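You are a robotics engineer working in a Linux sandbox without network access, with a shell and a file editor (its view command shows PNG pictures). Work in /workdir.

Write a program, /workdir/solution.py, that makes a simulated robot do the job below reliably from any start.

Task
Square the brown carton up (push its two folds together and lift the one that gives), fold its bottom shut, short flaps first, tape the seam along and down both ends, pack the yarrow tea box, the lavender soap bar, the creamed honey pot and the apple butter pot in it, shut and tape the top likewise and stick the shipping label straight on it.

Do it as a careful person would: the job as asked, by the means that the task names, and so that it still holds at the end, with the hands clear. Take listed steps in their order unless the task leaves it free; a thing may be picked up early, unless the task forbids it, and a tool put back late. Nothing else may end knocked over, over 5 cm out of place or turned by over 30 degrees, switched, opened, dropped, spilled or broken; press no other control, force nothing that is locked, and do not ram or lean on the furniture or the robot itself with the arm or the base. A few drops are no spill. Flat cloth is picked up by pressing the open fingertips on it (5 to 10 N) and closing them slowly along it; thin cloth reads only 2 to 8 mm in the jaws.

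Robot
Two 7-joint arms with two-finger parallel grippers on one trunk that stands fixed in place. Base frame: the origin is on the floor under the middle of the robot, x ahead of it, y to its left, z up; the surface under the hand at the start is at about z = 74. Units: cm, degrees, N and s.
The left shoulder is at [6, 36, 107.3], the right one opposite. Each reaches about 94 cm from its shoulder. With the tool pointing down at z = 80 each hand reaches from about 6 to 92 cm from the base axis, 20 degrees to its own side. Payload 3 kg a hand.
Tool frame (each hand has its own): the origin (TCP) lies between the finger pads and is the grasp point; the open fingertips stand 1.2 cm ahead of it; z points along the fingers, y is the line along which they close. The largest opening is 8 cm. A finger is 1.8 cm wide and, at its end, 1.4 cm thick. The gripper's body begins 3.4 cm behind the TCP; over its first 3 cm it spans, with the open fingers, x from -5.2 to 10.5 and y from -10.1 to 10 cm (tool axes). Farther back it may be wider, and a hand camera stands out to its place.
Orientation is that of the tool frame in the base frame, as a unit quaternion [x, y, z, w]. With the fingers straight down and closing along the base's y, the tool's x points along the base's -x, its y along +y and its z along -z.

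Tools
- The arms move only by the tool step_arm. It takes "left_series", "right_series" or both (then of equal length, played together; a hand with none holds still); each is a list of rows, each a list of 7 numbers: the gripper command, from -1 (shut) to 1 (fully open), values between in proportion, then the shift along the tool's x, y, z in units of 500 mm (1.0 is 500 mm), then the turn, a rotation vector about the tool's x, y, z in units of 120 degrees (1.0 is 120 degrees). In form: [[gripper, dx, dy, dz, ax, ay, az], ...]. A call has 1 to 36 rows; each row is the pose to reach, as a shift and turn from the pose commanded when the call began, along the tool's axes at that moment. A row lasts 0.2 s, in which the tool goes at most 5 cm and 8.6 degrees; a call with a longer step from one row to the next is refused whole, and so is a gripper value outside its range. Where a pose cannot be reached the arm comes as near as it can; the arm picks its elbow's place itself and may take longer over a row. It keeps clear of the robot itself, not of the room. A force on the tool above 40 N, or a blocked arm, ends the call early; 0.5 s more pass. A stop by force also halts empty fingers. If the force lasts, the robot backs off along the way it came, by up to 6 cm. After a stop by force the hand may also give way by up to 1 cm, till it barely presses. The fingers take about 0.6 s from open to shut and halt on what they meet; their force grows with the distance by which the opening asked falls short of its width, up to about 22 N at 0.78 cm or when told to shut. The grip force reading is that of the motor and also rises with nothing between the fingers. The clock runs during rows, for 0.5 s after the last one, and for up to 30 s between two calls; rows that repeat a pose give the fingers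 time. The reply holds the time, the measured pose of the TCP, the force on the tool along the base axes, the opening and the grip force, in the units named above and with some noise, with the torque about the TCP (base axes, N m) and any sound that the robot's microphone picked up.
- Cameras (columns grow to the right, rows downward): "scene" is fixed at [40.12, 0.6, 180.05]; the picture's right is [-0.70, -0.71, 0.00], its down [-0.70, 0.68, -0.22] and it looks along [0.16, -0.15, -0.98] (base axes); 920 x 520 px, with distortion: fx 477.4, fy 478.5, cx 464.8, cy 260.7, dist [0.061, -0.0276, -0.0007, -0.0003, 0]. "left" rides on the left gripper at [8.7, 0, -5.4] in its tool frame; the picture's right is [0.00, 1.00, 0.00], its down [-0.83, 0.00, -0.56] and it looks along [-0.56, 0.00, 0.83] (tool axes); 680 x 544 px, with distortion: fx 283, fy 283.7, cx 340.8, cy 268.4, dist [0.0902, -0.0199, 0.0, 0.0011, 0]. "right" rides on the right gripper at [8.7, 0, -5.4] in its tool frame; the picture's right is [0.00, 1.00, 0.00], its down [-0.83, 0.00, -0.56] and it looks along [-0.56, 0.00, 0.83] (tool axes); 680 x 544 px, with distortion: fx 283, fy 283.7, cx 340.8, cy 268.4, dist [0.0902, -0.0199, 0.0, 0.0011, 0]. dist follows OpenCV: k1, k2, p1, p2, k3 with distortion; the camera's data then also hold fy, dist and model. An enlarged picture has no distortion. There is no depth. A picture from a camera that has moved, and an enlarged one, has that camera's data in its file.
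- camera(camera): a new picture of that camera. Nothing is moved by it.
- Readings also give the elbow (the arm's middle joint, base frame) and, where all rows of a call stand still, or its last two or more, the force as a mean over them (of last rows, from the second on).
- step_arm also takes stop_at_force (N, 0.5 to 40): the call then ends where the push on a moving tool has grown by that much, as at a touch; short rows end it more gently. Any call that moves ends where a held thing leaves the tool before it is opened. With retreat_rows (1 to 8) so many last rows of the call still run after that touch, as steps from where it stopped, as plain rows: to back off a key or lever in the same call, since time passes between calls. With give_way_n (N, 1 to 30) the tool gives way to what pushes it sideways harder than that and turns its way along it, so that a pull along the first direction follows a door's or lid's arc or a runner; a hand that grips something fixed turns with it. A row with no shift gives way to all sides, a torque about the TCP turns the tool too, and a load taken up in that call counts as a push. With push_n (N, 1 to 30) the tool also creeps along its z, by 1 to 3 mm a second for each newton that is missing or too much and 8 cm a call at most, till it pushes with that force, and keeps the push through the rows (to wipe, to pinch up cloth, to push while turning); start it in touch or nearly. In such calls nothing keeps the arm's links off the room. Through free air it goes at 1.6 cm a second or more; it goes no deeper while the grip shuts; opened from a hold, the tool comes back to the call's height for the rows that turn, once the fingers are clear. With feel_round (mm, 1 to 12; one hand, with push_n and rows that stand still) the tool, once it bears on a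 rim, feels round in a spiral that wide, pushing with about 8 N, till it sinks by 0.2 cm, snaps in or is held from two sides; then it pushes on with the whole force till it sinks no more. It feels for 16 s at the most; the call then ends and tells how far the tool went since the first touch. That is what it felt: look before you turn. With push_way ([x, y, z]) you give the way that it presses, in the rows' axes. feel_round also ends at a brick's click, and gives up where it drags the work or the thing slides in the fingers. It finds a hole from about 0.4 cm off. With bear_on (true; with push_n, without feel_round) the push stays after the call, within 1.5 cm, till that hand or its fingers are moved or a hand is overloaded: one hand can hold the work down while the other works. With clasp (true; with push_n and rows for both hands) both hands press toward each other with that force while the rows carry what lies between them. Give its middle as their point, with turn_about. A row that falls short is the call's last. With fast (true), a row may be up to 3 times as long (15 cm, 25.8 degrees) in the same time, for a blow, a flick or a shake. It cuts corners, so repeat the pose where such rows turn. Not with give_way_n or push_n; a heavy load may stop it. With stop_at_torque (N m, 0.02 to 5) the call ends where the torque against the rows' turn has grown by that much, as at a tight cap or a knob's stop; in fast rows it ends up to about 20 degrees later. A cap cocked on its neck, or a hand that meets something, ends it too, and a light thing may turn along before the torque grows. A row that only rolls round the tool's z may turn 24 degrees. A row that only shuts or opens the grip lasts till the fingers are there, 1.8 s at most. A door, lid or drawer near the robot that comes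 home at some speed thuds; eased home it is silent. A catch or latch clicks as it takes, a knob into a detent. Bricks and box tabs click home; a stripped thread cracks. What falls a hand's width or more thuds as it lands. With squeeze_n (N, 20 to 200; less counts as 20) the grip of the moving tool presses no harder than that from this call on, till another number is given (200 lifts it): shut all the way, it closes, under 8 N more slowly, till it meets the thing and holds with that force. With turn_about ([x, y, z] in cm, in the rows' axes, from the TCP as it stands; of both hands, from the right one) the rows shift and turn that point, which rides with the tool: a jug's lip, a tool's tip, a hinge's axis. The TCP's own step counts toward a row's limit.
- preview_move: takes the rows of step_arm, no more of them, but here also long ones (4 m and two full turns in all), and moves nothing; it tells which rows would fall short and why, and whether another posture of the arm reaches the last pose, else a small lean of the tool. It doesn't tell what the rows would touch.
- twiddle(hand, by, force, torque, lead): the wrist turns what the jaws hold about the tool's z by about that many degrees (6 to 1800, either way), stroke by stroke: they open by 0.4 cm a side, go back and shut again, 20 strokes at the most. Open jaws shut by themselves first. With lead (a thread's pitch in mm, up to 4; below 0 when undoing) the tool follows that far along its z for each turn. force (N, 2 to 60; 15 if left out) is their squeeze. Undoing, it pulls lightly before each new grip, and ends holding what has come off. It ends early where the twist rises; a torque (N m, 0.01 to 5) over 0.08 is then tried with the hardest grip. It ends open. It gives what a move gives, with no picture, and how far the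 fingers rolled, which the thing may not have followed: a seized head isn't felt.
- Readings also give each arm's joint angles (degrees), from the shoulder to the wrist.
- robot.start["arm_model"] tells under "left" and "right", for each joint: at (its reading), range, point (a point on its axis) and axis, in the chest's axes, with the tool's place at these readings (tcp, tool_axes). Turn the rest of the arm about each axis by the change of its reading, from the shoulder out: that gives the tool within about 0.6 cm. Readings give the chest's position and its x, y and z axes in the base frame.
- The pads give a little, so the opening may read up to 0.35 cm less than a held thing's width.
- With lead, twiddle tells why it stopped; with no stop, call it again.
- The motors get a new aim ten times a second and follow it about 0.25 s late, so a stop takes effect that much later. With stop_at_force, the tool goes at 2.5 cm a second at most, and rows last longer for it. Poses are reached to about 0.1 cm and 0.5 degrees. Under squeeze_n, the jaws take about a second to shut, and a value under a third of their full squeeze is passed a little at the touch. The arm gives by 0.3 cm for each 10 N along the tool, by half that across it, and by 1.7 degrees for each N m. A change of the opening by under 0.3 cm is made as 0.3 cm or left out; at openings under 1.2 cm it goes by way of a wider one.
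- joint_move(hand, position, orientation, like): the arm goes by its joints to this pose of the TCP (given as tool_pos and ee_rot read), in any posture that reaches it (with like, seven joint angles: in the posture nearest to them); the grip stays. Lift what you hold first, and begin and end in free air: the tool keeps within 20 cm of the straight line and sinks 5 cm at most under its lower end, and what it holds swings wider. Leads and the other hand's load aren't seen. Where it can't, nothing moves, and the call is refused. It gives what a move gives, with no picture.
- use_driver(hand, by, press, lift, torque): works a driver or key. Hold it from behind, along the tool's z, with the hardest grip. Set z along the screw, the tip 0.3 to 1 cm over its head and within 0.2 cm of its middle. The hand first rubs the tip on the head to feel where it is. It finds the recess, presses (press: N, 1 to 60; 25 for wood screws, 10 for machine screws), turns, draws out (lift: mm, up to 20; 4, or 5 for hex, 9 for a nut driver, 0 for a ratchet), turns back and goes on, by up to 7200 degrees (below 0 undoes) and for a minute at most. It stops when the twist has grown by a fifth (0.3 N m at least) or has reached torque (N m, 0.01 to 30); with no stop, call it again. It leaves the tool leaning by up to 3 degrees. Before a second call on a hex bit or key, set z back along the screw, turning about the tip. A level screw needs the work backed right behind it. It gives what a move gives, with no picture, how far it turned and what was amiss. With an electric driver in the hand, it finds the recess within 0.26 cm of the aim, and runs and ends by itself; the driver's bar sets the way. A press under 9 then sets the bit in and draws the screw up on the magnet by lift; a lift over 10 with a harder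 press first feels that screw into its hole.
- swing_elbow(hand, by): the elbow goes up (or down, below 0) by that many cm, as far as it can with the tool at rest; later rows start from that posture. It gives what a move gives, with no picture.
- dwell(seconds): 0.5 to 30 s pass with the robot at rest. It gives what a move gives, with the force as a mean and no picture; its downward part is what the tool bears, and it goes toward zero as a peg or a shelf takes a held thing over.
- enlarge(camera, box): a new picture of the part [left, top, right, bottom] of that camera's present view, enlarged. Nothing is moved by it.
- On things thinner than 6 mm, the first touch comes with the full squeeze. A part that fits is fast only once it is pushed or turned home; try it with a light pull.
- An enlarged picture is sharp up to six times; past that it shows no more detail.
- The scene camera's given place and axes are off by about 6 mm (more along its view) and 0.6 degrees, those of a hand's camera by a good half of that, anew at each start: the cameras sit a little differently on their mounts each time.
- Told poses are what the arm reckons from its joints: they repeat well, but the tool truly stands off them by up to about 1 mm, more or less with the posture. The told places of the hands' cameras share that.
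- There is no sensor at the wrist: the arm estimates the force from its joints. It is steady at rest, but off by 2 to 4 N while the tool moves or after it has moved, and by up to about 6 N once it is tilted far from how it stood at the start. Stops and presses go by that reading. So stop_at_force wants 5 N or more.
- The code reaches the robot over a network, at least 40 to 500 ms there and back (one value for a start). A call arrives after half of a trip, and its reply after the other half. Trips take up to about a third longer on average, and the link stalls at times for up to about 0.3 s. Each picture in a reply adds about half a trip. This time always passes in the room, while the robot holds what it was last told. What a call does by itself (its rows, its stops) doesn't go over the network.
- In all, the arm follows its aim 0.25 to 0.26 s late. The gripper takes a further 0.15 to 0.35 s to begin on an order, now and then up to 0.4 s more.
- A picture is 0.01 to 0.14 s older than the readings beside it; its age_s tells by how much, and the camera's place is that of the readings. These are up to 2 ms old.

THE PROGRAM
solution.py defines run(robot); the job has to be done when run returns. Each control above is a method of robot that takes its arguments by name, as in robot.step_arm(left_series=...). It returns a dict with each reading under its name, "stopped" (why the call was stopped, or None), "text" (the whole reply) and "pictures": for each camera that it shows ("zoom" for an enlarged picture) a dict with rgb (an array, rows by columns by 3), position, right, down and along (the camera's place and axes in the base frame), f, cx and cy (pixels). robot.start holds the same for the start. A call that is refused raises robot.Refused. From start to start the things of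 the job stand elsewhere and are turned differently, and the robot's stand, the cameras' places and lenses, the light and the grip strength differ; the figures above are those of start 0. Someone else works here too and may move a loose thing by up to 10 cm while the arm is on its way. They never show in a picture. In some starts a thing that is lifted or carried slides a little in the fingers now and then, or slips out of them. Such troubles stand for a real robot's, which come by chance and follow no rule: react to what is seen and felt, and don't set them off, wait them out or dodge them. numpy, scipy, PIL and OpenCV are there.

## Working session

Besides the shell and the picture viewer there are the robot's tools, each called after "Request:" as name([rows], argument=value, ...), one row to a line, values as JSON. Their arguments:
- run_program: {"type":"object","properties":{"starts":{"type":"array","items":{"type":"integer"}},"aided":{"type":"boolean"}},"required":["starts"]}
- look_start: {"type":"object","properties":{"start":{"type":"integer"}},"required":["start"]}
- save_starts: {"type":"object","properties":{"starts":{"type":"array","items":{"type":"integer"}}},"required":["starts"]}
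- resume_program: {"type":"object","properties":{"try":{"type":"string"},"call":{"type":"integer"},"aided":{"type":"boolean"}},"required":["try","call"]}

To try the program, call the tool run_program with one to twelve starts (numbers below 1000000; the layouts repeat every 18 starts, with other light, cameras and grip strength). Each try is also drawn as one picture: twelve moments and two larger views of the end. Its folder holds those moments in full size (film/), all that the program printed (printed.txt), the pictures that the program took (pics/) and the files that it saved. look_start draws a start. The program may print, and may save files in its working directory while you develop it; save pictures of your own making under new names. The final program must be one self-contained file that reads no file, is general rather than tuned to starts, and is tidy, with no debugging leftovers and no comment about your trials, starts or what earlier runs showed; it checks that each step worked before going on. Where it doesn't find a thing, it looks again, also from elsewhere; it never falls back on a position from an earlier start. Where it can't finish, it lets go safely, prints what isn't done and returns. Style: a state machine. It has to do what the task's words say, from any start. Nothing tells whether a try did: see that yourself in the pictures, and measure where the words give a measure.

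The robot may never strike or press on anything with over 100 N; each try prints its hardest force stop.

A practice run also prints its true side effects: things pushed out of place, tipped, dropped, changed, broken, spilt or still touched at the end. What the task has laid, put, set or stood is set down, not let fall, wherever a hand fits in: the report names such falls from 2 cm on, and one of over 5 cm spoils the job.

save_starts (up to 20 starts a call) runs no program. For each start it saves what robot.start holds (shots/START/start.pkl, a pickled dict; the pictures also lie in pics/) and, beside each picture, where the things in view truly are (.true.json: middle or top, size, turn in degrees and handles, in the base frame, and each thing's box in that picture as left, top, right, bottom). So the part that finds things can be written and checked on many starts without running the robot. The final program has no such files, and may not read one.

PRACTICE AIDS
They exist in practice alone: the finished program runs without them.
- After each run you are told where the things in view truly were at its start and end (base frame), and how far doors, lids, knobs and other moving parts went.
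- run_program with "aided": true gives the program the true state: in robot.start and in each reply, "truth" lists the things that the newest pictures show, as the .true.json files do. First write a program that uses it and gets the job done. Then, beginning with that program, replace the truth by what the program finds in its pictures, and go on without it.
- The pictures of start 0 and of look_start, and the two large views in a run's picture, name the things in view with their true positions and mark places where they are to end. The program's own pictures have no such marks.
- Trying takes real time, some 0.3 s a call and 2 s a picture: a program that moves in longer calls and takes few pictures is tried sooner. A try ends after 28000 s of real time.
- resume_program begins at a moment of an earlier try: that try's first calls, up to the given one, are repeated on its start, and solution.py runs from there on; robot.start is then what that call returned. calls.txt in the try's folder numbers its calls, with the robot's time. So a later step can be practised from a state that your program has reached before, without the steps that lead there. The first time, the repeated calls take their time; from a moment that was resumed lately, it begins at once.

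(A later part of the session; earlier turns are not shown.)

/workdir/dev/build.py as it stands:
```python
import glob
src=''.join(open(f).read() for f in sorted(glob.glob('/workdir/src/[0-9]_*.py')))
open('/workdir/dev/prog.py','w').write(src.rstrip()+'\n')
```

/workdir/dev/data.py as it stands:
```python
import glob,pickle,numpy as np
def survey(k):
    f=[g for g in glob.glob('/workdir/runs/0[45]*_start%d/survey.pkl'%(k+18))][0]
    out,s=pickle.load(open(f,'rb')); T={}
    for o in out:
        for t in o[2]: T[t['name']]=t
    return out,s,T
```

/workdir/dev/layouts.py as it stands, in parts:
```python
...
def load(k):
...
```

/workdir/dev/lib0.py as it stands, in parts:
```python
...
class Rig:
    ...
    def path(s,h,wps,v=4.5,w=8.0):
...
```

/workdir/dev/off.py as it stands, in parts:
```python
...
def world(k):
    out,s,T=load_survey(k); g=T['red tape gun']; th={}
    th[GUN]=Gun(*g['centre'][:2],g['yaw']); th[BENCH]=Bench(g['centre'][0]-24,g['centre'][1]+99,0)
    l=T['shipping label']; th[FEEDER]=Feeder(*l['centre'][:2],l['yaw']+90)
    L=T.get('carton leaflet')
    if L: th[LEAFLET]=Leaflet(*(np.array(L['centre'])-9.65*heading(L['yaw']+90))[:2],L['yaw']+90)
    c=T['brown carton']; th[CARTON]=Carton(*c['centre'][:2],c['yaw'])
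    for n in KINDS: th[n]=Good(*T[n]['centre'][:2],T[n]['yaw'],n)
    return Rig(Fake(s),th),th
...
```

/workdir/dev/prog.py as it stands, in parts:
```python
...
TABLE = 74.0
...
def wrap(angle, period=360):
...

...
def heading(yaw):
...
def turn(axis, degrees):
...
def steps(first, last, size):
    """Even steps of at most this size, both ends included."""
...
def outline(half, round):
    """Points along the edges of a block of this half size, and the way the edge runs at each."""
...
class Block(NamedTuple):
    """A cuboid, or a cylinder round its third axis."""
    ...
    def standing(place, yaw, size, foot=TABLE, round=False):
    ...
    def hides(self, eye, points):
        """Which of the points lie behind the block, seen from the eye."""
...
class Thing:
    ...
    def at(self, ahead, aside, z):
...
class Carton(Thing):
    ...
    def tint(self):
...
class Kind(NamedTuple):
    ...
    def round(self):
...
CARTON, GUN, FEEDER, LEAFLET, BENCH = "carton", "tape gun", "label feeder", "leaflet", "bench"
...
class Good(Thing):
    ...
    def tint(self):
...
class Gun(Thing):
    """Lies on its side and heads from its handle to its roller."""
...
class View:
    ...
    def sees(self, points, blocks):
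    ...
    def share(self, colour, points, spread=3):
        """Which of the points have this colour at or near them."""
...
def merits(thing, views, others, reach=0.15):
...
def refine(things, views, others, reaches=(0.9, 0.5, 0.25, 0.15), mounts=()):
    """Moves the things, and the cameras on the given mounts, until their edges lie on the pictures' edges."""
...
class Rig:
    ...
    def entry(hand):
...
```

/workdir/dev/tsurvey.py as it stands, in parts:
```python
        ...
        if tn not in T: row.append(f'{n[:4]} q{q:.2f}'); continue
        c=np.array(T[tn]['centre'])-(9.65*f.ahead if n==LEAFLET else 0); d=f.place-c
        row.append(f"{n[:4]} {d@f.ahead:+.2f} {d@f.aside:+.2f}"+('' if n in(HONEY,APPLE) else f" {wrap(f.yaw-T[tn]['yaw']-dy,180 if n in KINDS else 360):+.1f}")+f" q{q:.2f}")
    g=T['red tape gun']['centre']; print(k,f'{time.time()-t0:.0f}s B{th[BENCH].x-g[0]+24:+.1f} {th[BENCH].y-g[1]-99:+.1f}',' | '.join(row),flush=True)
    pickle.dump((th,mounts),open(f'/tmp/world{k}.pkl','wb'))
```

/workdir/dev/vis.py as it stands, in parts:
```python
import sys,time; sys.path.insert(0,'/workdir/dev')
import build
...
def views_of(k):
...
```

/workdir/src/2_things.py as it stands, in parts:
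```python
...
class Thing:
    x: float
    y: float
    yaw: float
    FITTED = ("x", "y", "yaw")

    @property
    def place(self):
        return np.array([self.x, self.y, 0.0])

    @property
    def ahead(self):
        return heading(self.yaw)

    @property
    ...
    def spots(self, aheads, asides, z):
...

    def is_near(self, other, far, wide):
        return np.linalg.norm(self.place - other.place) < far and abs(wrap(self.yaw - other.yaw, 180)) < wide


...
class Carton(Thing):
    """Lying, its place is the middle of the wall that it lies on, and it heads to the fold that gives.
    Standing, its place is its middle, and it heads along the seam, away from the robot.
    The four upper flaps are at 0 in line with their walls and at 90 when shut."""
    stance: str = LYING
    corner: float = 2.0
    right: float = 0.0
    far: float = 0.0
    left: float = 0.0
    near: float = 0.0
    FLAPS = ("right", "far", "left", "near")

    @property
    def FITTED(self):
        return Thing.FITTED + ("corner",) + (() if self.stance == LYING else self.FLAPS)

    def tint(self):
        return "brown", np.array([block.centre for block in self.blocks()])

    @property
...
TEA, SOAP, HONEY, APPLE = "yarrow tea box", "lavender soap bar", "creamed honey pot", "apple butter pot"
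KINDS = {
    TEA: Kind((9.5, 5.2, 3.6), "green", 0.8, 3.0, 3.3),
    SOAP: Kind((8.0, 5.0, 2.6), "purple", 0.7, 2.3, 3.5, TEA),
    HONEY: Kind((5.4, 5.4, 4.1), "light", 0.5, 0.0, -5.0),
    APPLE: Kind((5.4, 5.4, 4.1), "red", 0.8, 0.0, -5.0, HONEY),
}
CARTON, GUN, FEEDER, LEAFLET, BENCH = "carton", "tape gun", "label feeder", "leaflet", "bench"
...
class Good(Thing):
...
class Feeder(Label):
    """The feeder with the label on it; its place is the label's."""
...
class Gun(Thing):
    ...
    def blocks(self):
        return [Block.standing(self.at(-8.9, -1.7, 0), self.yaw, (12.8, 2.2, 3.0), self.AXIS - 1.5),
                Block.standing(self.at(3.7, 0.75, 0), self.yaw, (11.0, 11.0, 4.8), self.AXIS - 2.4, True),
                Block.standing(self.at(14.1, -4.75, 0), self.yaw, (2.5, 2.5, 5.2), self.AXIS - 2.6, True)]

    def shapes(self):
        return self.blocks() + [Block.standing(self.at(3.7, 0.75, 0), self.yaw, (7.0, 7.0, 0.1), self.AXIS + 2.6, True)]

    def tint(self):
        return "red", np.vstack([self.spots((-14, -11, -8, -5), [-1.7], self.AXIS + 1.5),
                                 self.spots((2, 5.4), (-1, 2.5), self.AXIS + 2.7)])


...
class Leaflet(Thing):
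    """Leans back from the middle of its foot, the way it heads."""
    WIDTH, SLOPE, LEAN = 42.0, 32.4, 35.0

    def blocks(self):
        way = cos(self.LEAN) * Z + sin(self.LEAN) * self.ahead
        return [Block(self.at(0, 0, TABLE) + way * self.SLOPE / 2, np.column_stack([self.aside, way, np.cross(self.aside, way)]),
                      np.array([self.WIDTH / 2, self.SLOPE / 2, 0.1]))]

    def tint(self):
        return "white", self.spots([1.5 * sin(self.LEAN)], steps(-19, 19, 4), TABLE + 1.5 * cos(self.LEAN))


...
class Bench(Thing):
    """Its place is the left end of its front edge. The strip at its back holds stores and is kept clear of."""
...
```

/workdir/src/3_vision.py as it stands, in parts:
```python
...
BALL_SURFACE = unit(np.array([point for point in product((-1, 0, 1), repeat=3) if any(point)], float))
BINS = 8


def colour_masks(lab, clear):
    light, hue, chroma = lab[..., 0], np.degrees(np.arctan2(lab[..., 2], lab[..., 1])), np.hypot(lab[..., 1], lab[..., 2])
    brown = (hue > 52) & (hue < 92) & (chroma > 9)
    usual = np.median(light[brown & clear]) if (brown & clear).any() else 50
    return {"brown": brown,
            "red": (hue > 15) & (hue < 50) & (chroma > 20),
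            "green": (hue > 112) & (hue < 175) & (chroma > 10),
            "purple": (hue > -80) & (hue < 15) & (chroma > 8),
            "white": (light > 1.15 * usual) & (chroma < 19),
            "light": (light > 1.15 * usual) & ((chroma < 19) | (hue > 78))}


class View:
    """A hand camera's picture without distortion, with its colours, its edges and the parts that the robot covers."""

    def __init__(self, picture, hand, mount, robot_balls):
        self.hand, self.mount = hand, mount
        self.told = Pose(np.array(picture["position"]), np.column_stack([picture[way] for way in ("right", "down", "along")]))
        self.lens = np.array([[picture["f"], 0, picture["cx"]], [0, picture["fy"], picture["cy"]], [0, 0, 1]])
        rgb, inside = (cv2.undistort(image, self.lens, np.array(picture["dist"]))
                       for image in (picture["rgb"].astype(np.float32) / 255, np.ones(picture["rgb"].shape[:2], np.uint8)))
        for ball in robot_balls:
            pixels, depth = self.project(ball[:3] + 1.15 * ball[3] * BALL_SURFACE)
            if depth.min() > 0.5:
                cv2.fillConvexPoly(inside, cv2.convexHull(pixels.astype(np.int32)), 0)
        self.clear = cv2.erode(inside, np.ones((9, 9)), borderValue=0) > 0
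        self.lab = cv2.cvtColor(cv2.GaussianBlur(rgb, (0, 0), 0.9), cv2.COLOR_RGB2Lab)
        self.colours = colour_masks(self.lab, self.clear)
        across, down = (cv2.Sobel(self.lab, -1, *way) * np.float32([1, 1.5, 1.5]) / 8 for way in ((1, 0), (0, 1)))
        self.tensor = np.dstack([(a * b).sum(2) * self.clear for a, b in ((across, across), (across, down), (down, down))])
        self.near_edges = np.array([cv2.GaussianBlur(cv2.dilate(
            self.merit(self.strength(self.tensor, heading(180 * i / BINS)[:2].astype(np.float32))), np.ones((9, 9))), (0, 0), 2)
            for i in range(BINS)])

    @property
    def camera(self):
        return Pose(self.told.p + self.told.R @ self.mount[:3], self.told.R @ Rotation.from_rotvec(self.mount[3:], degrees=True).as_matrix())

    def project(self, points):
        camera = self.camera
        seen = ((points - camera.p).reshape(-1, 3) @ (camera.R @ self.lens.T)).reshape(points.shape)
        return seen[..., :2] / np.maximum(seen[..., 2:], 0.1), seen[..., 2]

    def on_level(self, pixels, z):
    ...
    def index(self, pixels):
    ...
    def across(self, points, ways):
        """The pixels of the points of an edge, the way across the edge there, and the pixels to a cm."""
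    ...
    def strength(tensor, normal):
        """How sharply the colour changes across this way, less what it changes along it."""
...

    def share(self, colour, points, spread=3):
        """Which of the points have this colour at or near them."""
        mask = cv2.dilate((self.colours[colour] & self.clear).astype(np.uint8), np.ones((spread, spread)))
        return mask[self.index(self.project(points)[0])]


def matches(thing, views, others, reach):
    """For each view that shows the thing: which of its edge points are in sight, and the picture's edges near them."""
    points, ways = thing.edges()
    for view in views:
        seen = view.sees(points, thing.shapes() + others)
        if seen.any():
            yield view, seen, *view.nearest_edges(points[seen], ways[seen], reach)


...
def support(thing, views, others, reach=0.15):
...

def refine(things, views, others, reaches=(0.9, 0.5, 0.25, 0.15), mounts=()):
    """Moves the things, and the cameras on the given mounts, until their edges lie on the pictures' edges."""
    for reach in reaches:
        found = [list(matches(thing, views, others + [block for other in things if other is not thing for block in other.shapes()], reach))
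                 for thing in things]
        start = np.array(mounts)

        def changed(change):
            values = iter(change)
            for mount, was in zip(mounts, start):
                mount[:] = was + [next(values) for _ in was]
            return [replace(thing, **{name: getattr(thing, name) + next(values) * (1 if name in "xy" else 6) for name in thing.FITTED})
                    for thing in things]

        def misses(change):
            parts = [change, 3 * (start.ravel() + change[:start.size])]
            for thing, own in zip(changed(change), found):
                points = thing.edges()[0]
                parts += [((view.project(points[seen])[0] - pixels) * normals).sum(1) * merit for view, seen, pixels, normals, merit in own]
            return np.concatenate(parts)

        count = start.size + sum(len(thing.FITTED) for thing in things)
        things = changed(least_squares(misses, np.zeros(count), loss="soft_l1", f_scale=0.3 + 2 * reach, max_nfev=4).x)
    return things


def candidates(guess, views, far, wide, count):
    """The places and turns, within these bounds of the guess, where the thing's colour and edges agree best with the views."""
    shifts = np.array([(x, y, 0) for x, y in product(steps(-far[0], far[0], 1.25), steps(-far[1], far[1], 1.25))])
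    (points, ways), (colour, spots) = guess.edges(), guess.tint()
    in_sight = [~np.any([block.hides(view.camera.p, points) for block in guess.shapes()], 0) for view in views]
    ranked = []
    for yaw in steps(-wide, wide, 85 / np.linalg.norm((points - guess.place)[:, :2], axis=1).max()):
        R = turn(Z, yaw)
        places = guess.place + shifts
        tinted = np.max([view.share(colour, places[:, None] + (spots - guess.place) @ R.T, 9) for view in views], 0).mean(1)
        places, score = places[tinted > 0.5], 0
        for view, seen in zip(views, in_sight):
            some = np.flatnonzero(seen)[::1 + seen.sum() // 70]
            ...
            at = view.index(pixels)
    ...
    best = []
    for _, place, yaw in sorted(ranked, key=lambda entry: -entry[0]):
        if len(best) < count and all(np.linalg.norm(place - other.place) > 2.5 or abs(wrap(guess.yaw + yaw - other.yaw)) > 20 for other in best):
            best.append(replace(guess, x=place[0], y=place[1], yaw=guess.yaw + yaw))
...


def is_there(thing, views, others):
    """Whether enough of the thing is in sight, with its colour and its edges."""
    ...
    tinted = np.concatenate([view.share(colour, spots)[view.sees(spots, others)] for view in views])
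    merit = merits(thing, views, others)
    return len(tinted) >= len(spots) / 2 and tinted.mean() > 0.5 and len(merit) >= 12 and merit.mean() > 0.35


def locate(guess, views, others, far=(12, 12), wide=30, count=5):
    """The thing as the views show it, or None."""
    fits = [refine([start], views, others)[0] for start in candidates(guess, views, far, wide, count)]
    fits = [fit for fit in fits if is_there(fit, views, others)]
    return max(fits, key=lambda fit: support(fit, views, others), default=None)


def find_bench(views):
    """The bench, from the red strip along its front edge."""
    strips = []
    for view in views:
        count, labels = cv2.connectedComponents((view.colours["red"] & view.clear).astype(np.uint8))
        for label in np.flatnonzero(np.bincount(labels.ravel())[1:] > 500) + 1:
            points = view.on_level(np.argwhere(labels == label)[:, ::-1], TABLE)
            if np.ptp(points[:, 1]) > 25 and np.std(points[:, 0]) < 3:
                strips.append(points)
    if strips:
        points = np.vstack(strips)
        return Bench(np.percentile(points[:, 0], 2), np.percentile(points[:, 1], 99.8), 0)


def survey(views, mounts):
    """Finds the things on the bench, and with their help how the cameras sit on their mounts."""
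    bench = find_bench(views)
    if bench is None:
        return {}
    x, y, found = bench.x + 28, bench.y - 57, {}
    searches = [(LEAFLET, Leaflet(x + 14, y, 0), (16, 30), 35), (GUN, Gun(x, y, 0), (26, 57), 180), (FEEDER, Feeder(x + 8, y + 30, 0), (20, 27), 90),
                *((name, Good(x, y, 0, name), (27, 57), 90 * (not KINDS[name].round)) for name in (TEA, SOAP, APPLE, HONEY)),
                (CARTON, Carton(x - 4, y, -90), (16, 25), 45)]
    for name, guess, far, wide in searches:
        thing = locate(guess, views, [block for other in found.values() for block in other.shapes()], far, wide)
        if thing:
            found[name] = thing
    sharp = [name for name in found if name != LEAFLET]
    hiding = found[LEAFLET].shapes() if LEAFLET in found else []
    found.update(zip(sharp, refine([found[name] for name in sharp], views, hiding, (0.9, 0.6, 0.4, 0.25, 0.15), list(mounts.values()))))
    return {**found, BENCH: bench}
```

View /tmp/m.jpg

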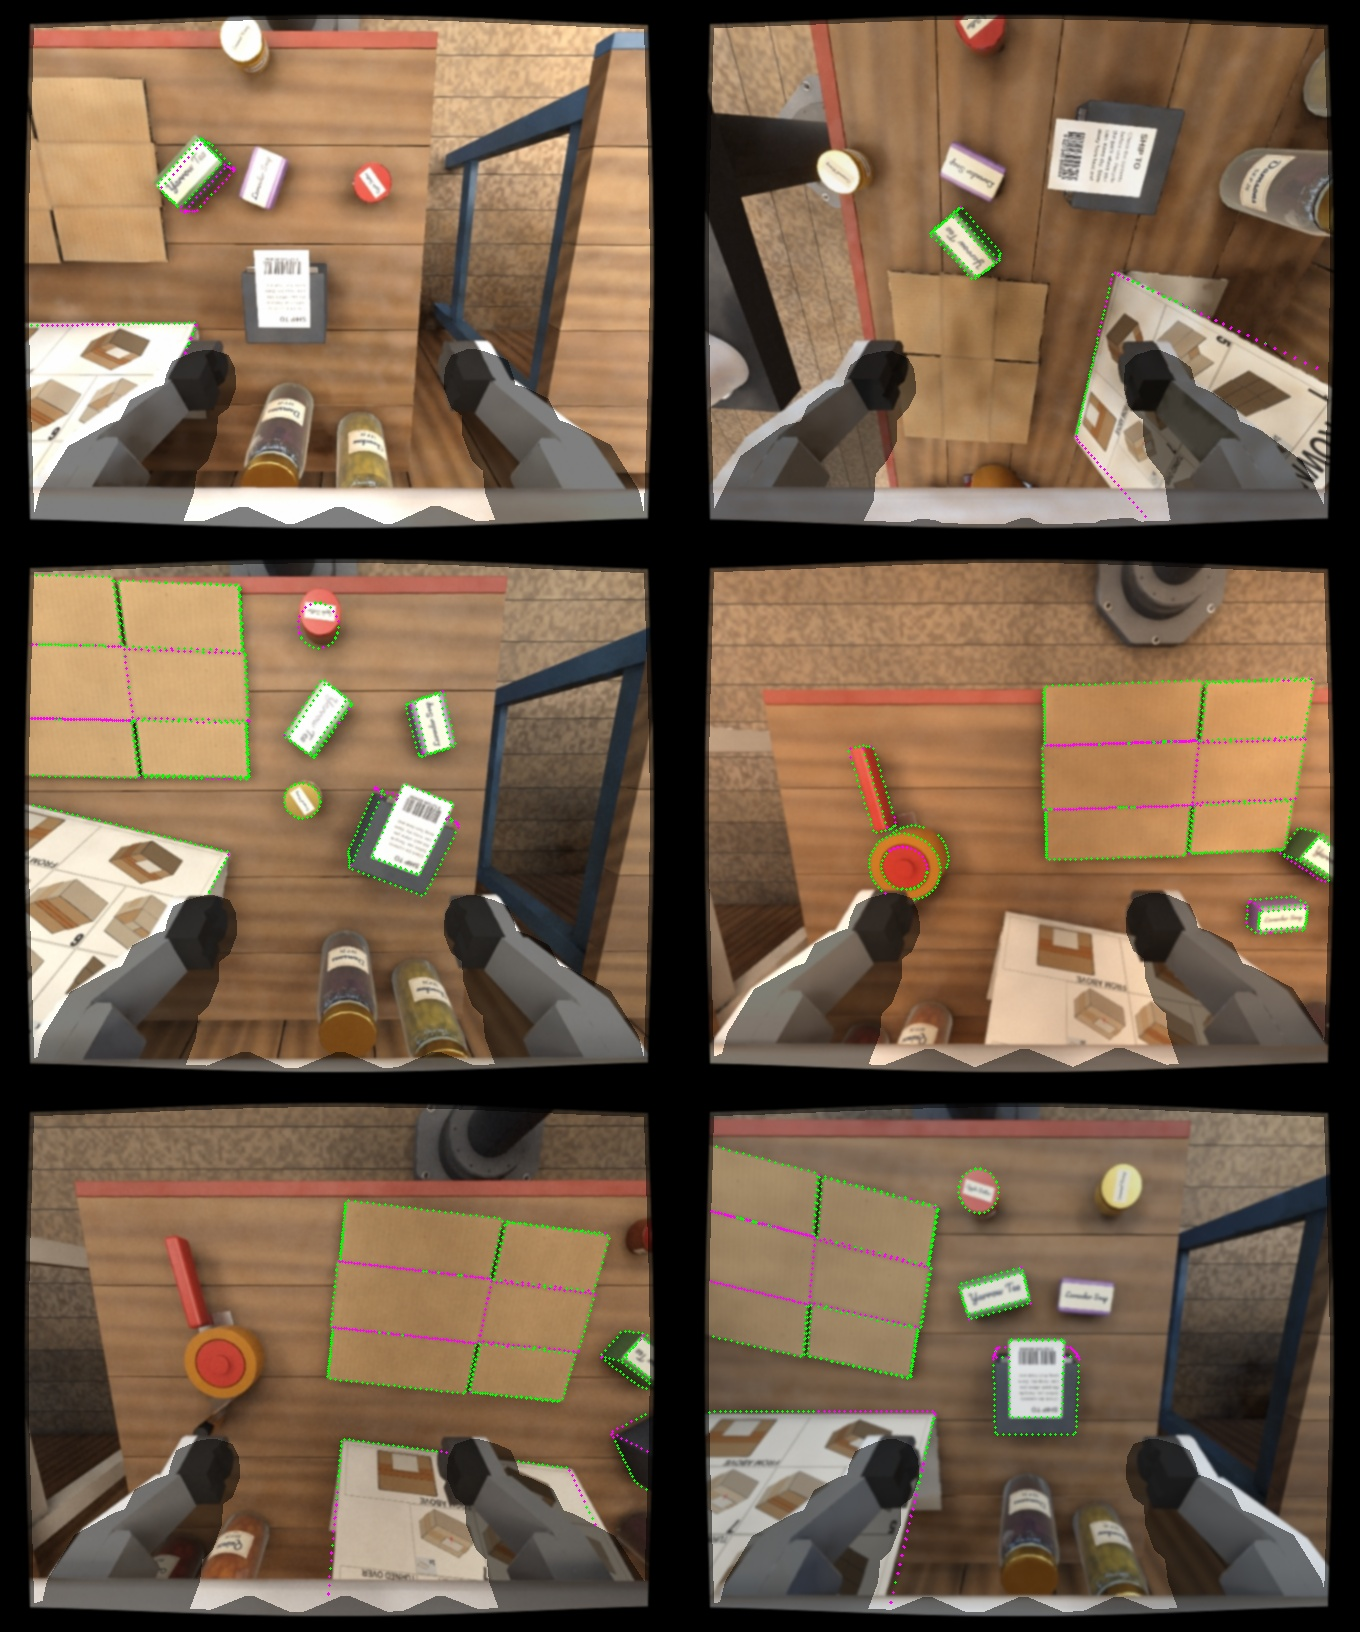

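```bash
cd /workdir; cat > /tmp/t.py <<'E'
import sys,pickle; sys.path.insert(0,'/workdir/dev')
from vis import *
@dataclass(frozen=True)
class G(Gun):
    hu:float=0; hv:float=0; hw:float=0; hh:float=0; hl:float=0; ru:float=0; rv:float=0; rr:float=0; rh:float=0; hr:float=0; hz:float=0; ou:float=0; ov:float=0; orr:float=0
    FITTED=('hu','hv','hw','hh','hl','ru','rv','rr','rh','hr','hz','ou','ov','orr')
    def dims(s):
        return np.round([-8.9+s.hu/6,-1.7+s.hv/6,12.8+s.hl/6,2.2+s.hw/6,3+s.hh/6, 3.7+s.ru/6,.75+s.rv/6,11+s.rr/6,4.8+s.rh/6, 7+s.hr/6,2.7+s.hz/6, 14.1+s.ou/6,-4.75+s.ov/6,2.5+s.orr/6],2)
    def shapes(s): return Gun.shapes(s)[:0]+s.bl()
    def bl(s):
        d=[-8.9+s.hu/6,-1.7+s.hv/6,12.8+s.hl/6,2.2+s.hw/6,3+s.hh/6, 3.7+s.ru/6,.75+s.rv/6,11+s.rr/6,4.8+s.rh/6, 7+s.hr/6,2.7+s.hz/6, 14.1+s.ou/6,-4.75+s.ov/6,2.5+s.orr/6]
        return [Block.standing(s.at(d[0],d[1],0),s.yaw,d[2:5],s.AXIS-d[4]/2),Block.standing(s.at(d[5],d[6],0),s.yaw,(d[7],d[7],d[8]),s.AXIS-d[8]/2,True),
                Block.standing(s.at(d[11],d[12],0),s.yaw,(d[13],d[13],5.2),s.AXIS-2.6,True),Block.standing(s.at(d[5],d[6],0),s.yaw,(d[9],d[9],.1),s.AXIS+d[10]-.1,True)]
    def edges(s):
        P=[];W=[]
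        for b,b0 in zip(s.bl(),Gun.shapes(s)):
            p,w=outline(tuple(b0.half.round(3)),b0.round); P.append(b.centre+(p*b.half/b0.half)@b.axes.T); W.append(w@b.axes.T)
        return np.vstack(P),np.vstack(W)
@dataclass(frozen=True)
class L(Leaflet):
    LEAN:float=35.
    FITTED=('x','y','yaw','LEAN')
D=[]
for k in (1,3,4,6,7,9,10,11,15,16):
    V,m,T,s=views_of(k); th,mm=pickle.load(open(f'/tmp/world{k}.pkl','rb'))
    for h in m: m[h][:]=mm[h]
    t=T['red tape gun']; g=refine([G(*t['centre'][:2],t['yaw'])],V[1:4:2],[],(.6,.4,.25,.15))[0]; D.append(g.dims())
    if LEAFLET in th: l=th[LEAFLET]; l=refine([L(l.x,l.y,l.yaw)],V,[],(1.2,.9,.5,.25,.15))[0]; print(k,round(l.LEAN,1),merits(l,V,[]).mean().round(2),end='; ')
print(); print(np.median(D,0)); print(np.std(D,0).round(2))
E
python3 /tmp/t.py
```

```text
1 28.9 0.84; 3 28.8 0.92; 4 29.1 0.83; 6 28.5 0.87; 7 29.0 0.88; 9 29.5 0.86; 10 29.6 0.88; 11 29.7 0.9; 16 29.7 0.86; 
[-8.91  -1.735 12.985  1.92   3.115  3.51   0.85  10.91   4.465  7.555
  2.23  13.98  -5.04   2.395]
[0.15 0.12 0.23 0.22 1.23 0.12 0.09 0.17 1.27 0.1  0.52 0.33 0.59 0.35]
```

```bash
cd /workdir; python3 - <<'E'
s=open('src/2_things.py').read()
s=s.replace("WIDTH, SLOPE, LEAN = 42.0, 32.4, 35.0","WIDTH, SLOPE, LEAN = 42.0, 30.3, 29.2")
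s=s.replace("self.at(-8.9, -1.7, 0), self.yaw, (12.8, 2.2, 3.0)","self.at(-8.9, -1.7, 0), self.yaw, (13.0, 2.0, 3.0)")
s=s.replace("self.at(3.7, 0.75, 0), self.yaw, (11.0, 11.0, 4.8)","self.at(3.5, 0.85, 0), self.yaw, (10.9, 10.9, 4.8)")
s=s.replace("self.at(14.1, -4.75, 0), self.yaw, (2.5, 2.5, 5.2)","self.at(14.0, -4.9, 0), self.yaw, (2.4, 2.4, 5.2)")
s=s.replace("self.at(3.7, 0.75, 0), self.yaw, (7.0, 7.0, 0.1), self.AXIS + 2.6, True","self.at(3.5, 0.85, 0), self.yaw, (7.6, 7.6, 0.1), self.AXIS + 2.35, True")
s=s.replace("self.spots((2, 5.4), (-1, 2.5), self.AXIS + 2.7)","self.spots((1.8, 5.2), (-0.9, 2.6), self.AXIS + 2.4)")
open('src/2_things.py','w').write(s)
s=open('src/3_vision.py').read()
a=s.index("def colour_masks"); b=s.index("class View")
s=s[:a]+'''def balanced(rgb, clear):
    """The picture in Lab colours, with the cast and brightness that give its wood and card their usual brown."""
    brown = clear & (rgb[..., 0] > 1.12 * rgb[..., 1]) & (rgb[..., 0] < 1.7 * rgb[..., 1]) & (rgb[..., 1] > 1.12 * rgb[..., 2])
    gain = np.float32([0.57, 0.44, 0.31]) / np.median(rgb[brown], 0) if brown.mean() > 0.05 else 1
    return cv2.cvtColor(np.minimum(cv2.GaussianBlur(rgb, (0, 0), 0.9) * gain, 1), cv2.COLOR_RGB2Lab)


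def colour_masks(lab):
    light, hue, chroma = lab[..., 0], np.degrees(np.arctan2(lab[..., 2], lab[..., 1])), np.hypot(lab[..., 1], lab[..., 2])
    return {"brown": (hue > 52) & (hue < 92) & (chroma > 7),
            "red": (hue > 10) & (hue < 50) & (chroma > 18),
            "green": (hue > 112) & (hue < 185) & (chroma > 10),
            "purple": (hue > -90) & (hue < 15) & (chroma > 8),
            "white": (light > 57) & (chroma < 19),
            "light": (light > 57) & ((chroma < 19) | (hue > 80))}


'''+s[b:]
s=s.replace('''        self.lab = cv2.cvtColor(cv2.GaussianBlur(rgb, (0, 0), 0.9), cv2.COLOR_RGB2Lab)
        self.colours = colour_masks(self.lab, self.clear)
''','''        self.lab = balanced(rgb, self.clear)
        self.colours = colour_masks(self.lab)
''')
s=s.replace("np.linalg.norm(place - other.place) > 2.5","np.linalg.norm(place - other.place) > 1.5")
s=s.replace("def is_there(thing, views, others):","def is_there(thing, views, others, reach=0.15):")
s=s.replace("    merit = merits(thing, views, others)\n","    merit = merits(thing, views, others, reach)\n")
s=s.replace("wide=30, count=5):","wide=30, reach=0.15):")
s=s.replace('''candidates(guess, views, far, wide, count)]
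    fits = [fit for fit in fits if is_there(fit, views, others)]
    return max(fits, key=lambda fit: support(fit, views, others), default=None)''','''candidates(guess, views, far, wide, 6)]
    fits = [fit for fit in fits if is_there(fit, views, others, reach)]
    return max(fits, key=lambda fit: support(fit, views, others, reach), default=None)''')
a=s.index("def find_bench")
s=s[:a]+'''def find_bench(views):
    """The bench, from the red strip along its front edge."""
    pieces = []
    for view in views:
        labels = cv2.connectedComponents((view.colours["red"] & view.clear).astype(np.uint8))[1]
        for label in np.flatnonzero(np.bincount(labels.ravel())[1:] > 300) + 1:
            pieces.append(view.on_level(np.argwhere(labels == label)[:, ::-1], TABLE))
    pieces = [points for points in pieces if np.ptp(points[:, 1]) > 8 * np.std(points[:, 0]) + 3]
    if not pieces:
        return None
    line = np.median(max(pieces, key=lambda points: np.ptp(points[:, 1]))[:, 0])
    points = np.vstack(pieces)
    points = points[np.abs(points[:, 0] - line) < 2]
    return Bench(line - 1.3, np.percentile(points[:, 1], 99.8), 0)


def shapes_of(things, but=()):
    return [block for name, thing in things.items() if name not in (BENCH, *but) for block in thing.shapes()]


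def search_bench(name, bench, views, others, reach=0.15):
    """Looks for a thing all over the bench."""
    x, y = bench.x + 28, -20
    if name in KINDS:
        return locate(Good(x, y, 0, name), views, others, (27, 65), 90 * (not KINDS[name].round), reach)
    guess, far, wide = {LEAFLET: (Leaflet(x + 14, y, 0), (16, 35), 35), GUN: (Gun(x, y, 0), (26, 65), 180),
                        FEEDER: (Feeder(x + 8, y, 0), (20, 65), 90), CARTON: (Carton(x - 4, y, -90), (16, 30), 45)}[name]
    return locate(guess, views, others, far, wide, reach)


def survey(views, mounts):
    """Finds the things on the bench, and with their help how the cameras sit on their mounts."""
    things = {}
    for reach in (0.6, 0.15):
        bench = find_bench(views)
        if bench is None:
            return {}
        things = {}
        for name in (LEAFLET, GUN, FEEDER, TEA, SOAP, APPLE, HONEY, CARTON):
            thing = search_bench(name, bench, views, shapes_of(things), reach)
            if thing:
                things[name] = thing
        things = dict(zip(things, refine(list(things.values()), views, [], (0.9, 0.6, 0.4, 0.25, 0.15), list(mounts.values()))))
    return {**things, BENCH: bench}


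'''
s=s.replace("    things = {}\n    for reach in (0.6","    for reach in (0.6")
open('src/3_vision.py','w').write(s)
E
sed -i 's/9.65\*f.ahead/9.65*f.ahead/' dev/tsurvey.py
cat > dev/par.sh <<'E'
#!/bin/bash
# usage: par.sh script "args1" "args2"
export OMP_NUM_THREADS=1 OPENBLAS_NUM_THREADS=1; cd /workdir; python3 dev/build.py
python3 $1 $2 > /tmp/a.txt 2>&1 & sleep 2; python3 $1 $3 > /tmp/b.txt 2>&1; wait; cat /tmp/a.txt /tmp/b.txt
E
chmod +x dev/par.sh; dev/par.sh dev/tsurvey.py "0 1 2 3 4 5 6 7 8" "9 10 11 12 13 14 15 16 17"
```

```text
0 16s B+0.4 +0.0 tape  MISSING | labe -0.05 -0.18 -0.2 q0.73 | cart +0.20 -0.06 -0.3 q0.57 | leaf q0.86 | yarr -0.10 -0.10 -0.1 q0.88 | lave -0.12 +0.03 +0.4 q0.86 | crea +0.07 -0.09 q0.98 | appl -0.06 -0.08 q0.83
1 17s B+0.2 +0.0 tape -0.08 +0.04 +0.3 q0.81 | labe -0.15 -0.13 +0.0 q0.69 | cart +0.01 -0.08 +0.4 q0.56 | leaf +0.09 -0.15 -0.4 q0.85 | yarr +0.03 -0.08 -0.5 q0.82 | lave +0.08 -0.05 +0.0 q0.80 | crea +0.01 -0.07 q0.94 | appl +0.08 -0.07 q0.90
2 16s B+0.4 +0.0 tape  MISSING | labe -0.10 +0.03 -0.4 q0.77 | cart -0.12 -0.01 +0.3 q0.55 | leaf +0.27 +0.12 +0.3 q0.90 | yarr -0.02 +0.05 +0.2 q0.82 | lave -0.10 -0.01 +0.2 q0.84 | crea -0.07 -0.02 q0.97 | appl -0.06 +0.01 q0.85
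3 16s B+0.4 +0.1 tape +0.05 +0.17 +0.5 q0.80 | labe -0.09 +0.10 +0.1 q0.77 | cart -0.04 -0.10 +0.3 q0.59 | leaf q0.94 | yarr -0.04 +0.06 -0.3 q0.82 | lave -0.08 +0.00 -0.4 q0.78 | crea -0.01 +0.07 q0.98 | appl -0.06 +0.01 q0.87
4 18s B+0.6 +0.1 tape +0.06 +0.22 +0.3 q0.81 | labe -0.02 +0.02 -0.1 q0.78 | cart -0.04 -0.03 -0.5 q0.63 | leaf +0.09 -0.04 +0.1 q0.92 | yarr +0.07 +0.06 -0.0 q0.81 | lave -0.02 -0.05 -0.4 q0.80 | crea +0.01 +0.00 q0.98 | appl +0.15 -0.03 q0.92
5 15s B+0.3 -0.1 tape -0.02 -0.01 +0.4 q0.69 | labe -0.14 -0.06 -0.3 q0.71 | cart +0.10 -0.14 -0.4 q0.58 | leaf q0.90 | yarr -0.06 +0.01 -0.0 q0.88 | lave -0.09 -0.11 -0.2 q0.82 | crea -0.07 -0.05 q0.97 | appl -0.15 -0.09 q0.91
6 17s B+0.3 +0.2 tape +0.03 -0.02 +0.2 q0.86 | labe -0.05 -0.01 -0.2 q0.75 | cart +0.06 +0.01 +0.4 q0.57 | leaf q0.89 | yarr +0.00 -0.05 +0.3 q0.83 | lave -0.05 -0.01 -0.2 q0.82 | crea +0.01 -0.08 q0.97 | appl +0.10 -0.06 q0.85
7 16s B+0.2 +0.2 tape -0.10 +0.13 +0.3 q0.85 | labe +0.11 -0.02 -0.6 q0.75 | cart -0.05 -0.05 -0.0 q0.54 | leaf q0.90 | yarr +0.09 +0.10 -0.7 q0.82 | laven MISSING | crea +0.06 +0.08 q0.98 | appl +0.05 +0.04 q0.87
8 17s B+0.4 +0.0 tape  MISSING | labe -0.05 +0.01 -0.1 q0.75 | cart -0.07 +0.00 -0.1 q0.53 | leaf +0.13 -0.08 -0.2 q0.90 | yarr -0.02 +0.04 -0.1 q0.88 | lave -0.01 +0.04 -0.2 q0.83 | crea +42.14 -42.90 q0.40 | appl +0.05 -0.04 q0.89
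9 15s B+0.3 +0.1 tape -0.02 +0.00 +0.3 q0.87 | labe -0.03 -0.09 +0.3 q0.75 | cart +0.10 -0.03 -0.5 q0.56 | leaf q0.90 | yarro MISSING | lave -0.02 -0.02 +0.1 q0.81 | crea -0.06 -0.02 q0.99 | appl -0.01 -0.08 q0.89
10 16s B+0.3 +0.2 tape -0.06 -0.03 +0.2 q0.83 | labe +0.08 -0.04 +0.1 q0.77 | cart -0.01 -0.06 +0.3 q0.60 | leaf q0.91 | yarr +0.07 +0.05 -0.6 q0.84 | lave +0.09 -0.01 -0.5 q0.84 | crea +0.01 -0.02 q0.94 | appl +0.05 +0.11 q0.83
11 17s B+0.4 -0.0 tape +0.31 -0.05 +0.6 q0.85 | labe -0.03 +0.12 -0.1 q0.71 | cart +0.11 +0.02 -0.1 q0.58 | leaf q0.92 | yarr -0.08 -0.03 -0.2 q0.87 | lave -0.04 -0.00 +0.1 q0.80 | crea -0.02 -0.09 q0.97 | appl -0.14 -0.12 q0.88
12 15s B+0.6 -0.2 tape  MISSING | labe -0.18 +0.07 +0.3 q0.75 | cart -0.07 +0.04 +0.2 q0.52 | leaf +0.25 +0.18 +0.3 q0.87 | yarr -0.05 -0.03 -0.5 q0.86 | lave -0.11 -0.04 +0.0 q0.85 | crea -0.10 -0.12 q0.93 | appl +0.02 -0.08 q0.97
13 17s B+0.4 -0.1 tape +0.18 +0.26 +0.6 q0.81 | labe -0.22 +0.02 +0.3 q0.75 | cart -0.02 -0.14 +0.7 q0.61 | leaf +0.07 +0.16 +0.1 q0.92 | yarr -0.02 -0.12 +0.5 q0.90 | lave +0.07 -0.20 +0.3 q0.78 | crea +35.21 -59.06 q0.37 | appl -0.08 -0.02 q0.83
14 16s B+0.6 +0.0 tape +0.37 +0.01 +0.4 q0.65 | labe -0.04 +0.04 -0.0 q0.78 | cart -0.04 +0.07 +0.5 q0.56 | leaf q0.86 | yarr +0.03 -0.04 +0.1 q0.91 | lave +0.12 -0.01 +0.3 q0.84 | crea +0.03 -0.04 q0.99 | appl +0.05 -0.02 q0.92
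15 17s B+0.5 +0.4 tape +0.17 +0.04 +0.2 q0.85 | labe +0.08 -0.03 -0.4 q0.73 | cart -0.02 +0.05 -0.1 q0.55 | leaf q0.82 | yarr +0.03 -0.04 -0.2 q0.86 | lave -0.03 +0.01 -0.8 q0.78 | crea +0.05 +0.03 q0.97 | appl +0.07 -0.06 q0.87
16 17s B+0.3 +0.2 tape -0.00 -0.06 +0.2 q0.84 | labe +0.02 -0.18 +0.3 q0.69 | cart +0.12 -0.04 -0.4 q0.59 | leaf +0.29 -0.17 -0.2 q0.89 | yarr -0.09 -0.02 -0.3 q0.86 | lave +0.15 +0.12 -0.3 q0.75 | crea +0.12 -0.05 q0.98 | appl +0.12 +0.07 q0.81
17 17s B+0.6 -14.7 tape +0.37 +0.12 +0.7 q0.60 | labe -0.13 -0.05 +0.2 q0.74 | cart +0.02 +0.12 -0.1 q0.57 | leaf +0.19 +0.11 -0.2 q0.89 | yarr -0.03 -0.06 -0.2 q0.85 | lave +0.01 -0.03 +0.3 q0.79 | crea +43.48 -37.39 q0.42 | appl -0.13 -0.11 q0.91
```

```bash
cd /workdir; cat > /tmp/t.py <<'E'
import sys,pickle; sys.path.insert(0,'/workdir/dev')
from vis import *
import prog
for k,n in ((0,GUN),(7,SOAP),(9,TEA),(8,HONEY),(13,HONEY)):
    V,m,T,s=views_of(k); th,mm=pickle.load(open(f'/tmp/world{k}.pkl','rb'))
    for h in m: m[h][:]=mm[h]
    t=T['red tape gun' if n==GUN else n]; g=Gun(*t['centre'][:2],t['yaw']) if n==GUN else Good(*t['centre'][:2],t['yaw'],n)
    oth=shapes_of(th,[n]); col,sp=g.tint()
    print(k,n,t['centre'],t['yaw'],'q',merits(g,V,oth).mean().round(2),'tint',[(int(v.share(col,sp)[v.sees(sp,oth)].sum()),int(v.sees(sp,oth).sum())) for v in V])
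    c0=prog.candidates
    def c(*a):
        r=c0(*a); print('   ',[(round(x.x),round(x.y),round(x.yaw)) for x in r]); return r
    prog.candidates=c; search_bench(n,th[BENCH],V,oth); prog.candidates=c0
E
python3 /tmp/t.py
```

```text
0 tape gun [60.4, -69.6, 76.9] 10.0 q 0.58 tint [(0, 0), (8, 8), (0, 8), (0, 0)]
    [(61, -69, 5), (39, -16, 85), (39, -12, 85), (39, -6, 85), (39, -19, 85), (39, -10, 85)]
7 lavender soap bar [54.3, 19.5, 75.3] -151.0 q 0.74 tint [(8, 8), (0, 0), (6, 6), (4, 8)]
    [(55, 19, 18), (54, 20, 36), (56, 18, 54), (55, 19, 54), (56, 18, 18), (56, 20, 36)]
9 yarrow tea box [56.3, 25.2, 75.8] 164.0 q 0.76 tint [(8, 8), (0, 0), (0, 0), (4, 8)]
    [(81, 6, 0), (82, 8, 0), (79, 8, 0), (81, 4, 0), (79, 5, -15), (82, 5, -15)]
8 creamed honey pot [40.0, 3.2, 76.0] 143.0 q 0.97 tint [(7, 7), (0, 0), (8, 8), (0, 0)]
    [(83, -19, 0), (56, -8, 0), (59, 20, 0), (82, -40, 0), (57, 21, 0), (70, 9, 0)]
13 creamed honey pot [46.9, 29.4, 76.0] 174.0 q 0.82 tint [(8, 8), (0, 0), (0, 0), (8, 8)]
    [(48, 10, 0), (82, -30, 0), (71, 19, 0), (83, -11, 0), (73, 19, 0), (70, 20, 0)]
```

```bash
cd /workdir; python3 - <<'E'
s=open('src/3_vision.py').read()
a=s.index("        self.near_edges = np.array("); b=s.index("    @property\n    def camera")
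s=s[:a]+'''        edges = [self.merit(self.strength(self.tensor, np.float32(heading(180 * i / BINS)))) for i in range(BINS)]
        self.near_edges = {grain: np.array([cv2.GaussianBlur(cv2.dilate(image, np.ones((size, size))), (0, 0), size / 4) for image in edges])
                           for grain, size in ((COARSE, 7), (FINE, 2))}

'''+s[b:]
s=s.replace("BINS = 8\n","BINS = 8\nCOARSE, FINE = 1.1, 0.3\n")
s=s.replace("((COARSE, 7), (FINE, 2))","((COARSE, 7), (FINE, 3))")
a=s.index("def candidates("); b=s.index("def find_bench")
s=s[:a]+'''def candidates(guess, views, others, far, wide, grain):
    """The places and turns, within these bounds of the guess, where the thing's colour and edges agree best with
    the views, as (score, thing), best first."""
    grid = guess.place + [(x, y, 0) for x, y in product(steps(-far[0], far[0], grain), steps(-far[1], far[1], grain))]
    (points, ways), (colour, spots), shapes = guess.edges(), guess.tint(), guess.shapes()
    in_sight = [np.flatnonzero(~np.any([block.hides(view.camera.p, points) for block in shapes], 0)) for view in views]
    ranked = []
    for yaw in steps(-wide, wide, 70 * grain / np.linalg.norm((points - guess.place)[:, :2], axis=1).max()):
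        R = turn(Z, yaw)
        probes = grid[:, None] + (spots - guess.place) @ R.T
        places = grid[np.max([view.shows(colour, probes, 7, others) for view in views], 0).mean(1) > 0.5]
        score = np.zeros(len(places))
        for view, seen in zip(views, in_sight):
            some = seen[::1 + len(seen) // 70]
            pixels, normals, _ = view.across(places[:, None] + (points[some] - guess.place) @ R.T, ways[some] @ R.T)
            bins = np.rint(np.arctan2(normals[..., 1], normals[..., 0]) / np.pi * BINS).astype(int) % BINS
            rows, columns = view.index(pixels)
            score += ((view.near_edges[grain][bins, rows, columns] - 0.3) * view.clear[rows, columns]).mean(1)
        ranked += [(score[i], replace(guess, x=places[i, 0], y=places[i, 1], yaw=guess.yaw + yaw)) for i in np.argsort(-score)[:50]]
    return sorted(ranked, key=lambda entry: -entry[0])


def distinct(ranked, count):
    best = []
    for _, thing in ranked:
        if len(best) < count and not any(thing.is_near(other, 1.6, 15, 360) for other in best):
            best.append(thing)
    return best


def is_there(thing, views, others, reach=0.15):
    """Whether enough of the thing is in sight, with its colour and its edges."""
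    colour, spots = thing.tint()
    tinted = np.max([view.shows(colour, spots, 3, others) for view in views], 0)
    merit = merits(thing, views, others, reach)
    return tinted.mean() > 0.45 and len(merit) >= 12 and merit.mean() > thing.PLAIN


def locate(guess, views, others, far=(12, 12), wide=30, reach=0.15):
    """The thing as the views show it, or None."""
    rough = distinct(candidates(guess, views, others, far, wide, COARSE), 12)
    close = [entry for start in rough for entry in candidates(start, views, others, (0.9, 0.9), min(wide, 8), FINE)[:1]]
    fits = [refine([start], views, others)[0] for start in distinct(sorted(close, key=lambda entry: -entry[0]), 4)]
    fits = [fit for fit in fits if is_there(fit, views, others, reach)]
    return max(fits, key=lambda fit: support(fit, views, others, reach), default=None)


'''+s[b:]
a=s.index("    def share(self"); b=s.index("def matches(")
s=s[:a]+'''    def shows(self, colour, points, spread, blocks):
        """Which of the points are in sight and have this colour within so many pixels."""
        shown = cv2.dilate(np.uint8(self.colours[colour] & self.clear), np.ones((spread, spread)))[self.index(self.project(points)[0])] > 0
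        shown[shown] = self.sees(points[shown], blocks)
        return shown


'''+s[b:]
s=s.replace("reaches=(0.9, 0.5, 0.25, 0.15)","reaches=(0.6, 0.3, 0.15)")
open('src/3_vision.py','w').write(s)
s=open('src/2_things.py').read()
s=s.replace('''    FITTED = ("x", "y", "yaw")
''','''    FITTED = ("x", "y", "yaw")
    PLAIN = 0.5  # the mean merit of its edges in a picture that shows it
''')
s=s.replace('''    FLAPS = ("right", "far", "left", "near")
''','''    FLAPS, PLAIN = ("right", "far", "left", "near"), 0.33
''')
s=s.replace("def is_near(self, other, far, wide):","def is_near(self, other, far, wide, period=180):").replace("abs(wrap(self.yaw - other.yaw, 180)) < wide","abs(wrap(self.yaw - other.yaw, period)) < wide")
open('src/2_things.py','w').write(s)
E
dev/par.sh dev/tsurvey.py "0 1 2 3 4 5 6 7 8" "9 10 11 12 13 14 15 16 17" | cut -c1-230 | sed 's/ q0//g'
```

```text
0 33s B+0.4 +0.0 tape +0.04 -0.08 +0.3.60 | labe -0.05 -0.18 -0.2.73 | cart +0.20 -0.06 -0.3.57 | leaf.86 | yarr -0.09 -0.10 -0.1.88 | lave -0.12 +0.03 +0.4.86 | crea +0.07 -0.08.98 | appl -0.06 -0.08.83
1 29s B+0.2 +0.0 tape -0.08 +0.04 +0.3.81 | labe -0.15 -0.13 +0.1.69 | cart +0.01 -0.08 +0.4.56 | leaf +0.09 -0.15 -0.4.85 | yarr +0.03 -0.08 -0.5.82 | lave +0.07 -0.05 -0.0.80 | crea +0.01 -0.07.94 | appl +0.
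2 32s B+0.4 +0.0 tape +0.21 +0.22 +0.7.54 | labe -0.10 +0.04 -0.4.77 | cart -0.12 -0.01 +0.3.55 | leaf +0.28 +0.13 +0.3.91 | yarr -0.02 +0.05 +0.3.82 | lave -0.10 +0.00 +0.1.84 | crea -0.08 -0.02.97 | appl -0.
3 36s B+0.4 +0.1 tape +0.05 +0.17 +0.5.80 | labe -0.09 +0.10 +0.1.77 | cart -0.04 -0.10 +0.3.59 | leaf.94 | yarr -0.04 +0.06 -0.3.82 | lave -0.08 +0.00 -0.4.77 | crea -0.01 +0.07.98 | appl -0.06 +0.01.87
4 32s B+0.6 +0.1 tape +0.06 +0.22 +0.3.81 | labe -0.02 +0.02 -0.1.78 | cart -0.04 -0.03 -0.5.63 | leaf +0.09 -0.04 +0.1.92 | yarr +0.07 +0.06 -0.0.80 | lave -0.01 -0.04 -0.4.80 | crea +0.01 +0.00.97 | appl +0.
5 34s B+0.3 -0.1 tape -0.03 -0.01 +0.4.69 | labe -0.14 -0.06 -0.3.71 | cart +0.10 -0.14 -0.4.58 | leaf.90 | yarr -0.06 +0.01 +0.0.88 | lave -0.09 -0.11 -0.2.82 | crea -0.06 -0.06.97 | appl -0.15 -0.09.91
6 36s B+0.3 +0.3 tape +0.03 -0.02 +0.2.86 | labe -0.05 -0.01 -0.2.75 | cart +0.06 +0.01 +0.4.57 | leaf.89 | yarr +0.00 -0.05 +0.2.82 | lave -0.05 -0.00 -0.3.82 | crea +0.01 -0.08.97 | appl +0.10 -0.06.85
7 33s B+0.2 +0.2 tape -0.10 +0.13 +0.3.85 | labe +0.12 -0.01 -0.6.76 | cart -0.04 -0.05 -0.0.54 | leaf.89 | yarr +0.10 +0.09 -0.7.83 | lave +0.15 -0.00 -0.3.86 | crea +0.05 +0.08.98 | appl +0.05 +0.04.87
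8 34s B+0.4 +0.1 tape +0.01 +0.17 +0.2.52 | labe -0.04 +0.01 -0.1.75 | cart -0.06 +0.01 -0.1.54 | leaf +0.16 -0.08 -0.2.89 | yarr -0.02 +0.04 -0.1.88 | lave -0.00 +0.04 -0.3.83 | crea +0.03 +0.06.98 | appl +0.
9 31s B+0.3 +0.1 tape -0.02 +0.01 +0.3.87 | labe -0.04 -0.09 +0.3.75 | cart +0.10 -0.03 -0.5.56 | leaf.90 | yarr -0.00 -0.04 +0.0.77 | lave -0.02 -0.02 +0.1.81 | crea -0.06 -0.02.99 | appl -0.02 -0.09.90
10 28s B+0.3 +0.2 tape -0.06 -0.03 +0.2.83 | labe +0.09 -0.04 +0.1.77 | cart -0.01 -0.06 +0.3.60 | leaf.91 | yarr +0.07 +0.05 -0.6.84 | lave +0.09 -0.01 -0.5.84 | crea +0.01 -0.02.94 | appl +0.06 +0.11.84
11 32s B+0.4 -0.0 tape +0.31 -0.05 +0.6.85 | labe -0.03 +0.12 -0.1.71 | cart +0.11 +0.02 -0.1.58 | leaf.92 | yarr -0.08 -0.03 -0.2.87 | lave -0.04 -0.00 +0.1.80 | crea -0.02 -0.09.97 | appl -0.14 -0.12.88
12 36s B+0.6 -0.2 tape +0.36 +0.19 +0.7.52 | labe -0.17 +0.07 +0.3.75 | cart -0.07 +0.04 +0.2.52 | leaf +0.27 +0.19 +0.3.87 | yarr -0.04 -0.02 -0.4.86 | lave -0.11 -0.04 +0.1.85 | crea -0.11 -0.12.93 | appl +0
13 34s B+0.4 -0.1 tape +0.19 +0.25 +0.6.81 | labe -0.22 +0.02 +0.3.75 | cart -0.02 -0.14 +0.7.61 | leaf +0.07 +0.16 +0.2.92 | yarr -0.02 -0.12 +0.6.91 | lave -0.07 +0.19 +0.3.78 | crea -0.19 -0.05.95 | appl -0
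14 35s B+0.6 +0.0 tape +0.37 +0.01 +0.4.65 | labe -0.04 +0.04 -0.0.78 | cart -0.04 +0.07 +0.5.56 | leaf.86 | yarr +0.03 -0.04 +0.1.91 | lave +0.12 -0.01 +0.3.84 | crea +0.03 -0.04.99 | appl +0.05 -0.02.92
15 36s B+0.5 +0.4 tape +0.17 +0.04 +0.2.85 | labe +0.08 -0.03 -0.4.72 | cart -0.01 +0.05 -0.1.55 | leaf.82 | yarr +0.03 -0.04 -0.3.86 | lave -0.03 +0.01 -0.8.78 | crea +0.05 +0.02.97 | appl +0.06 -0.07.87
16 34s B+0.3 +0.2 tape -0.00 -0.06 +0.2.84 | labe +0.02 -0.18 +0.3.70 | cart +0.12 -0.04 -0.4.59 | leaf +0.29 -0.17 -0.2.89 | yarr +0.09 +0.02 -0.3.86 | lave +0.15 +0.12 -0.3.75 | crea +0.12 -0.05.98 | appl +0
17 34s B+0.6 -14.7 tape +0.37 +0.11 +0.7.60 | labe -0.13 -0.05 +0.2.74 | cart +0.02 +0.12 -0.1.57 | leaf +0.20 +0.11 -0.2.89 | yarr -0.03 -0.06 -0.2.85 | lave +0.01 -0.03 +0.3.80 | crea -0.03 -0.09.98 | appl -
```

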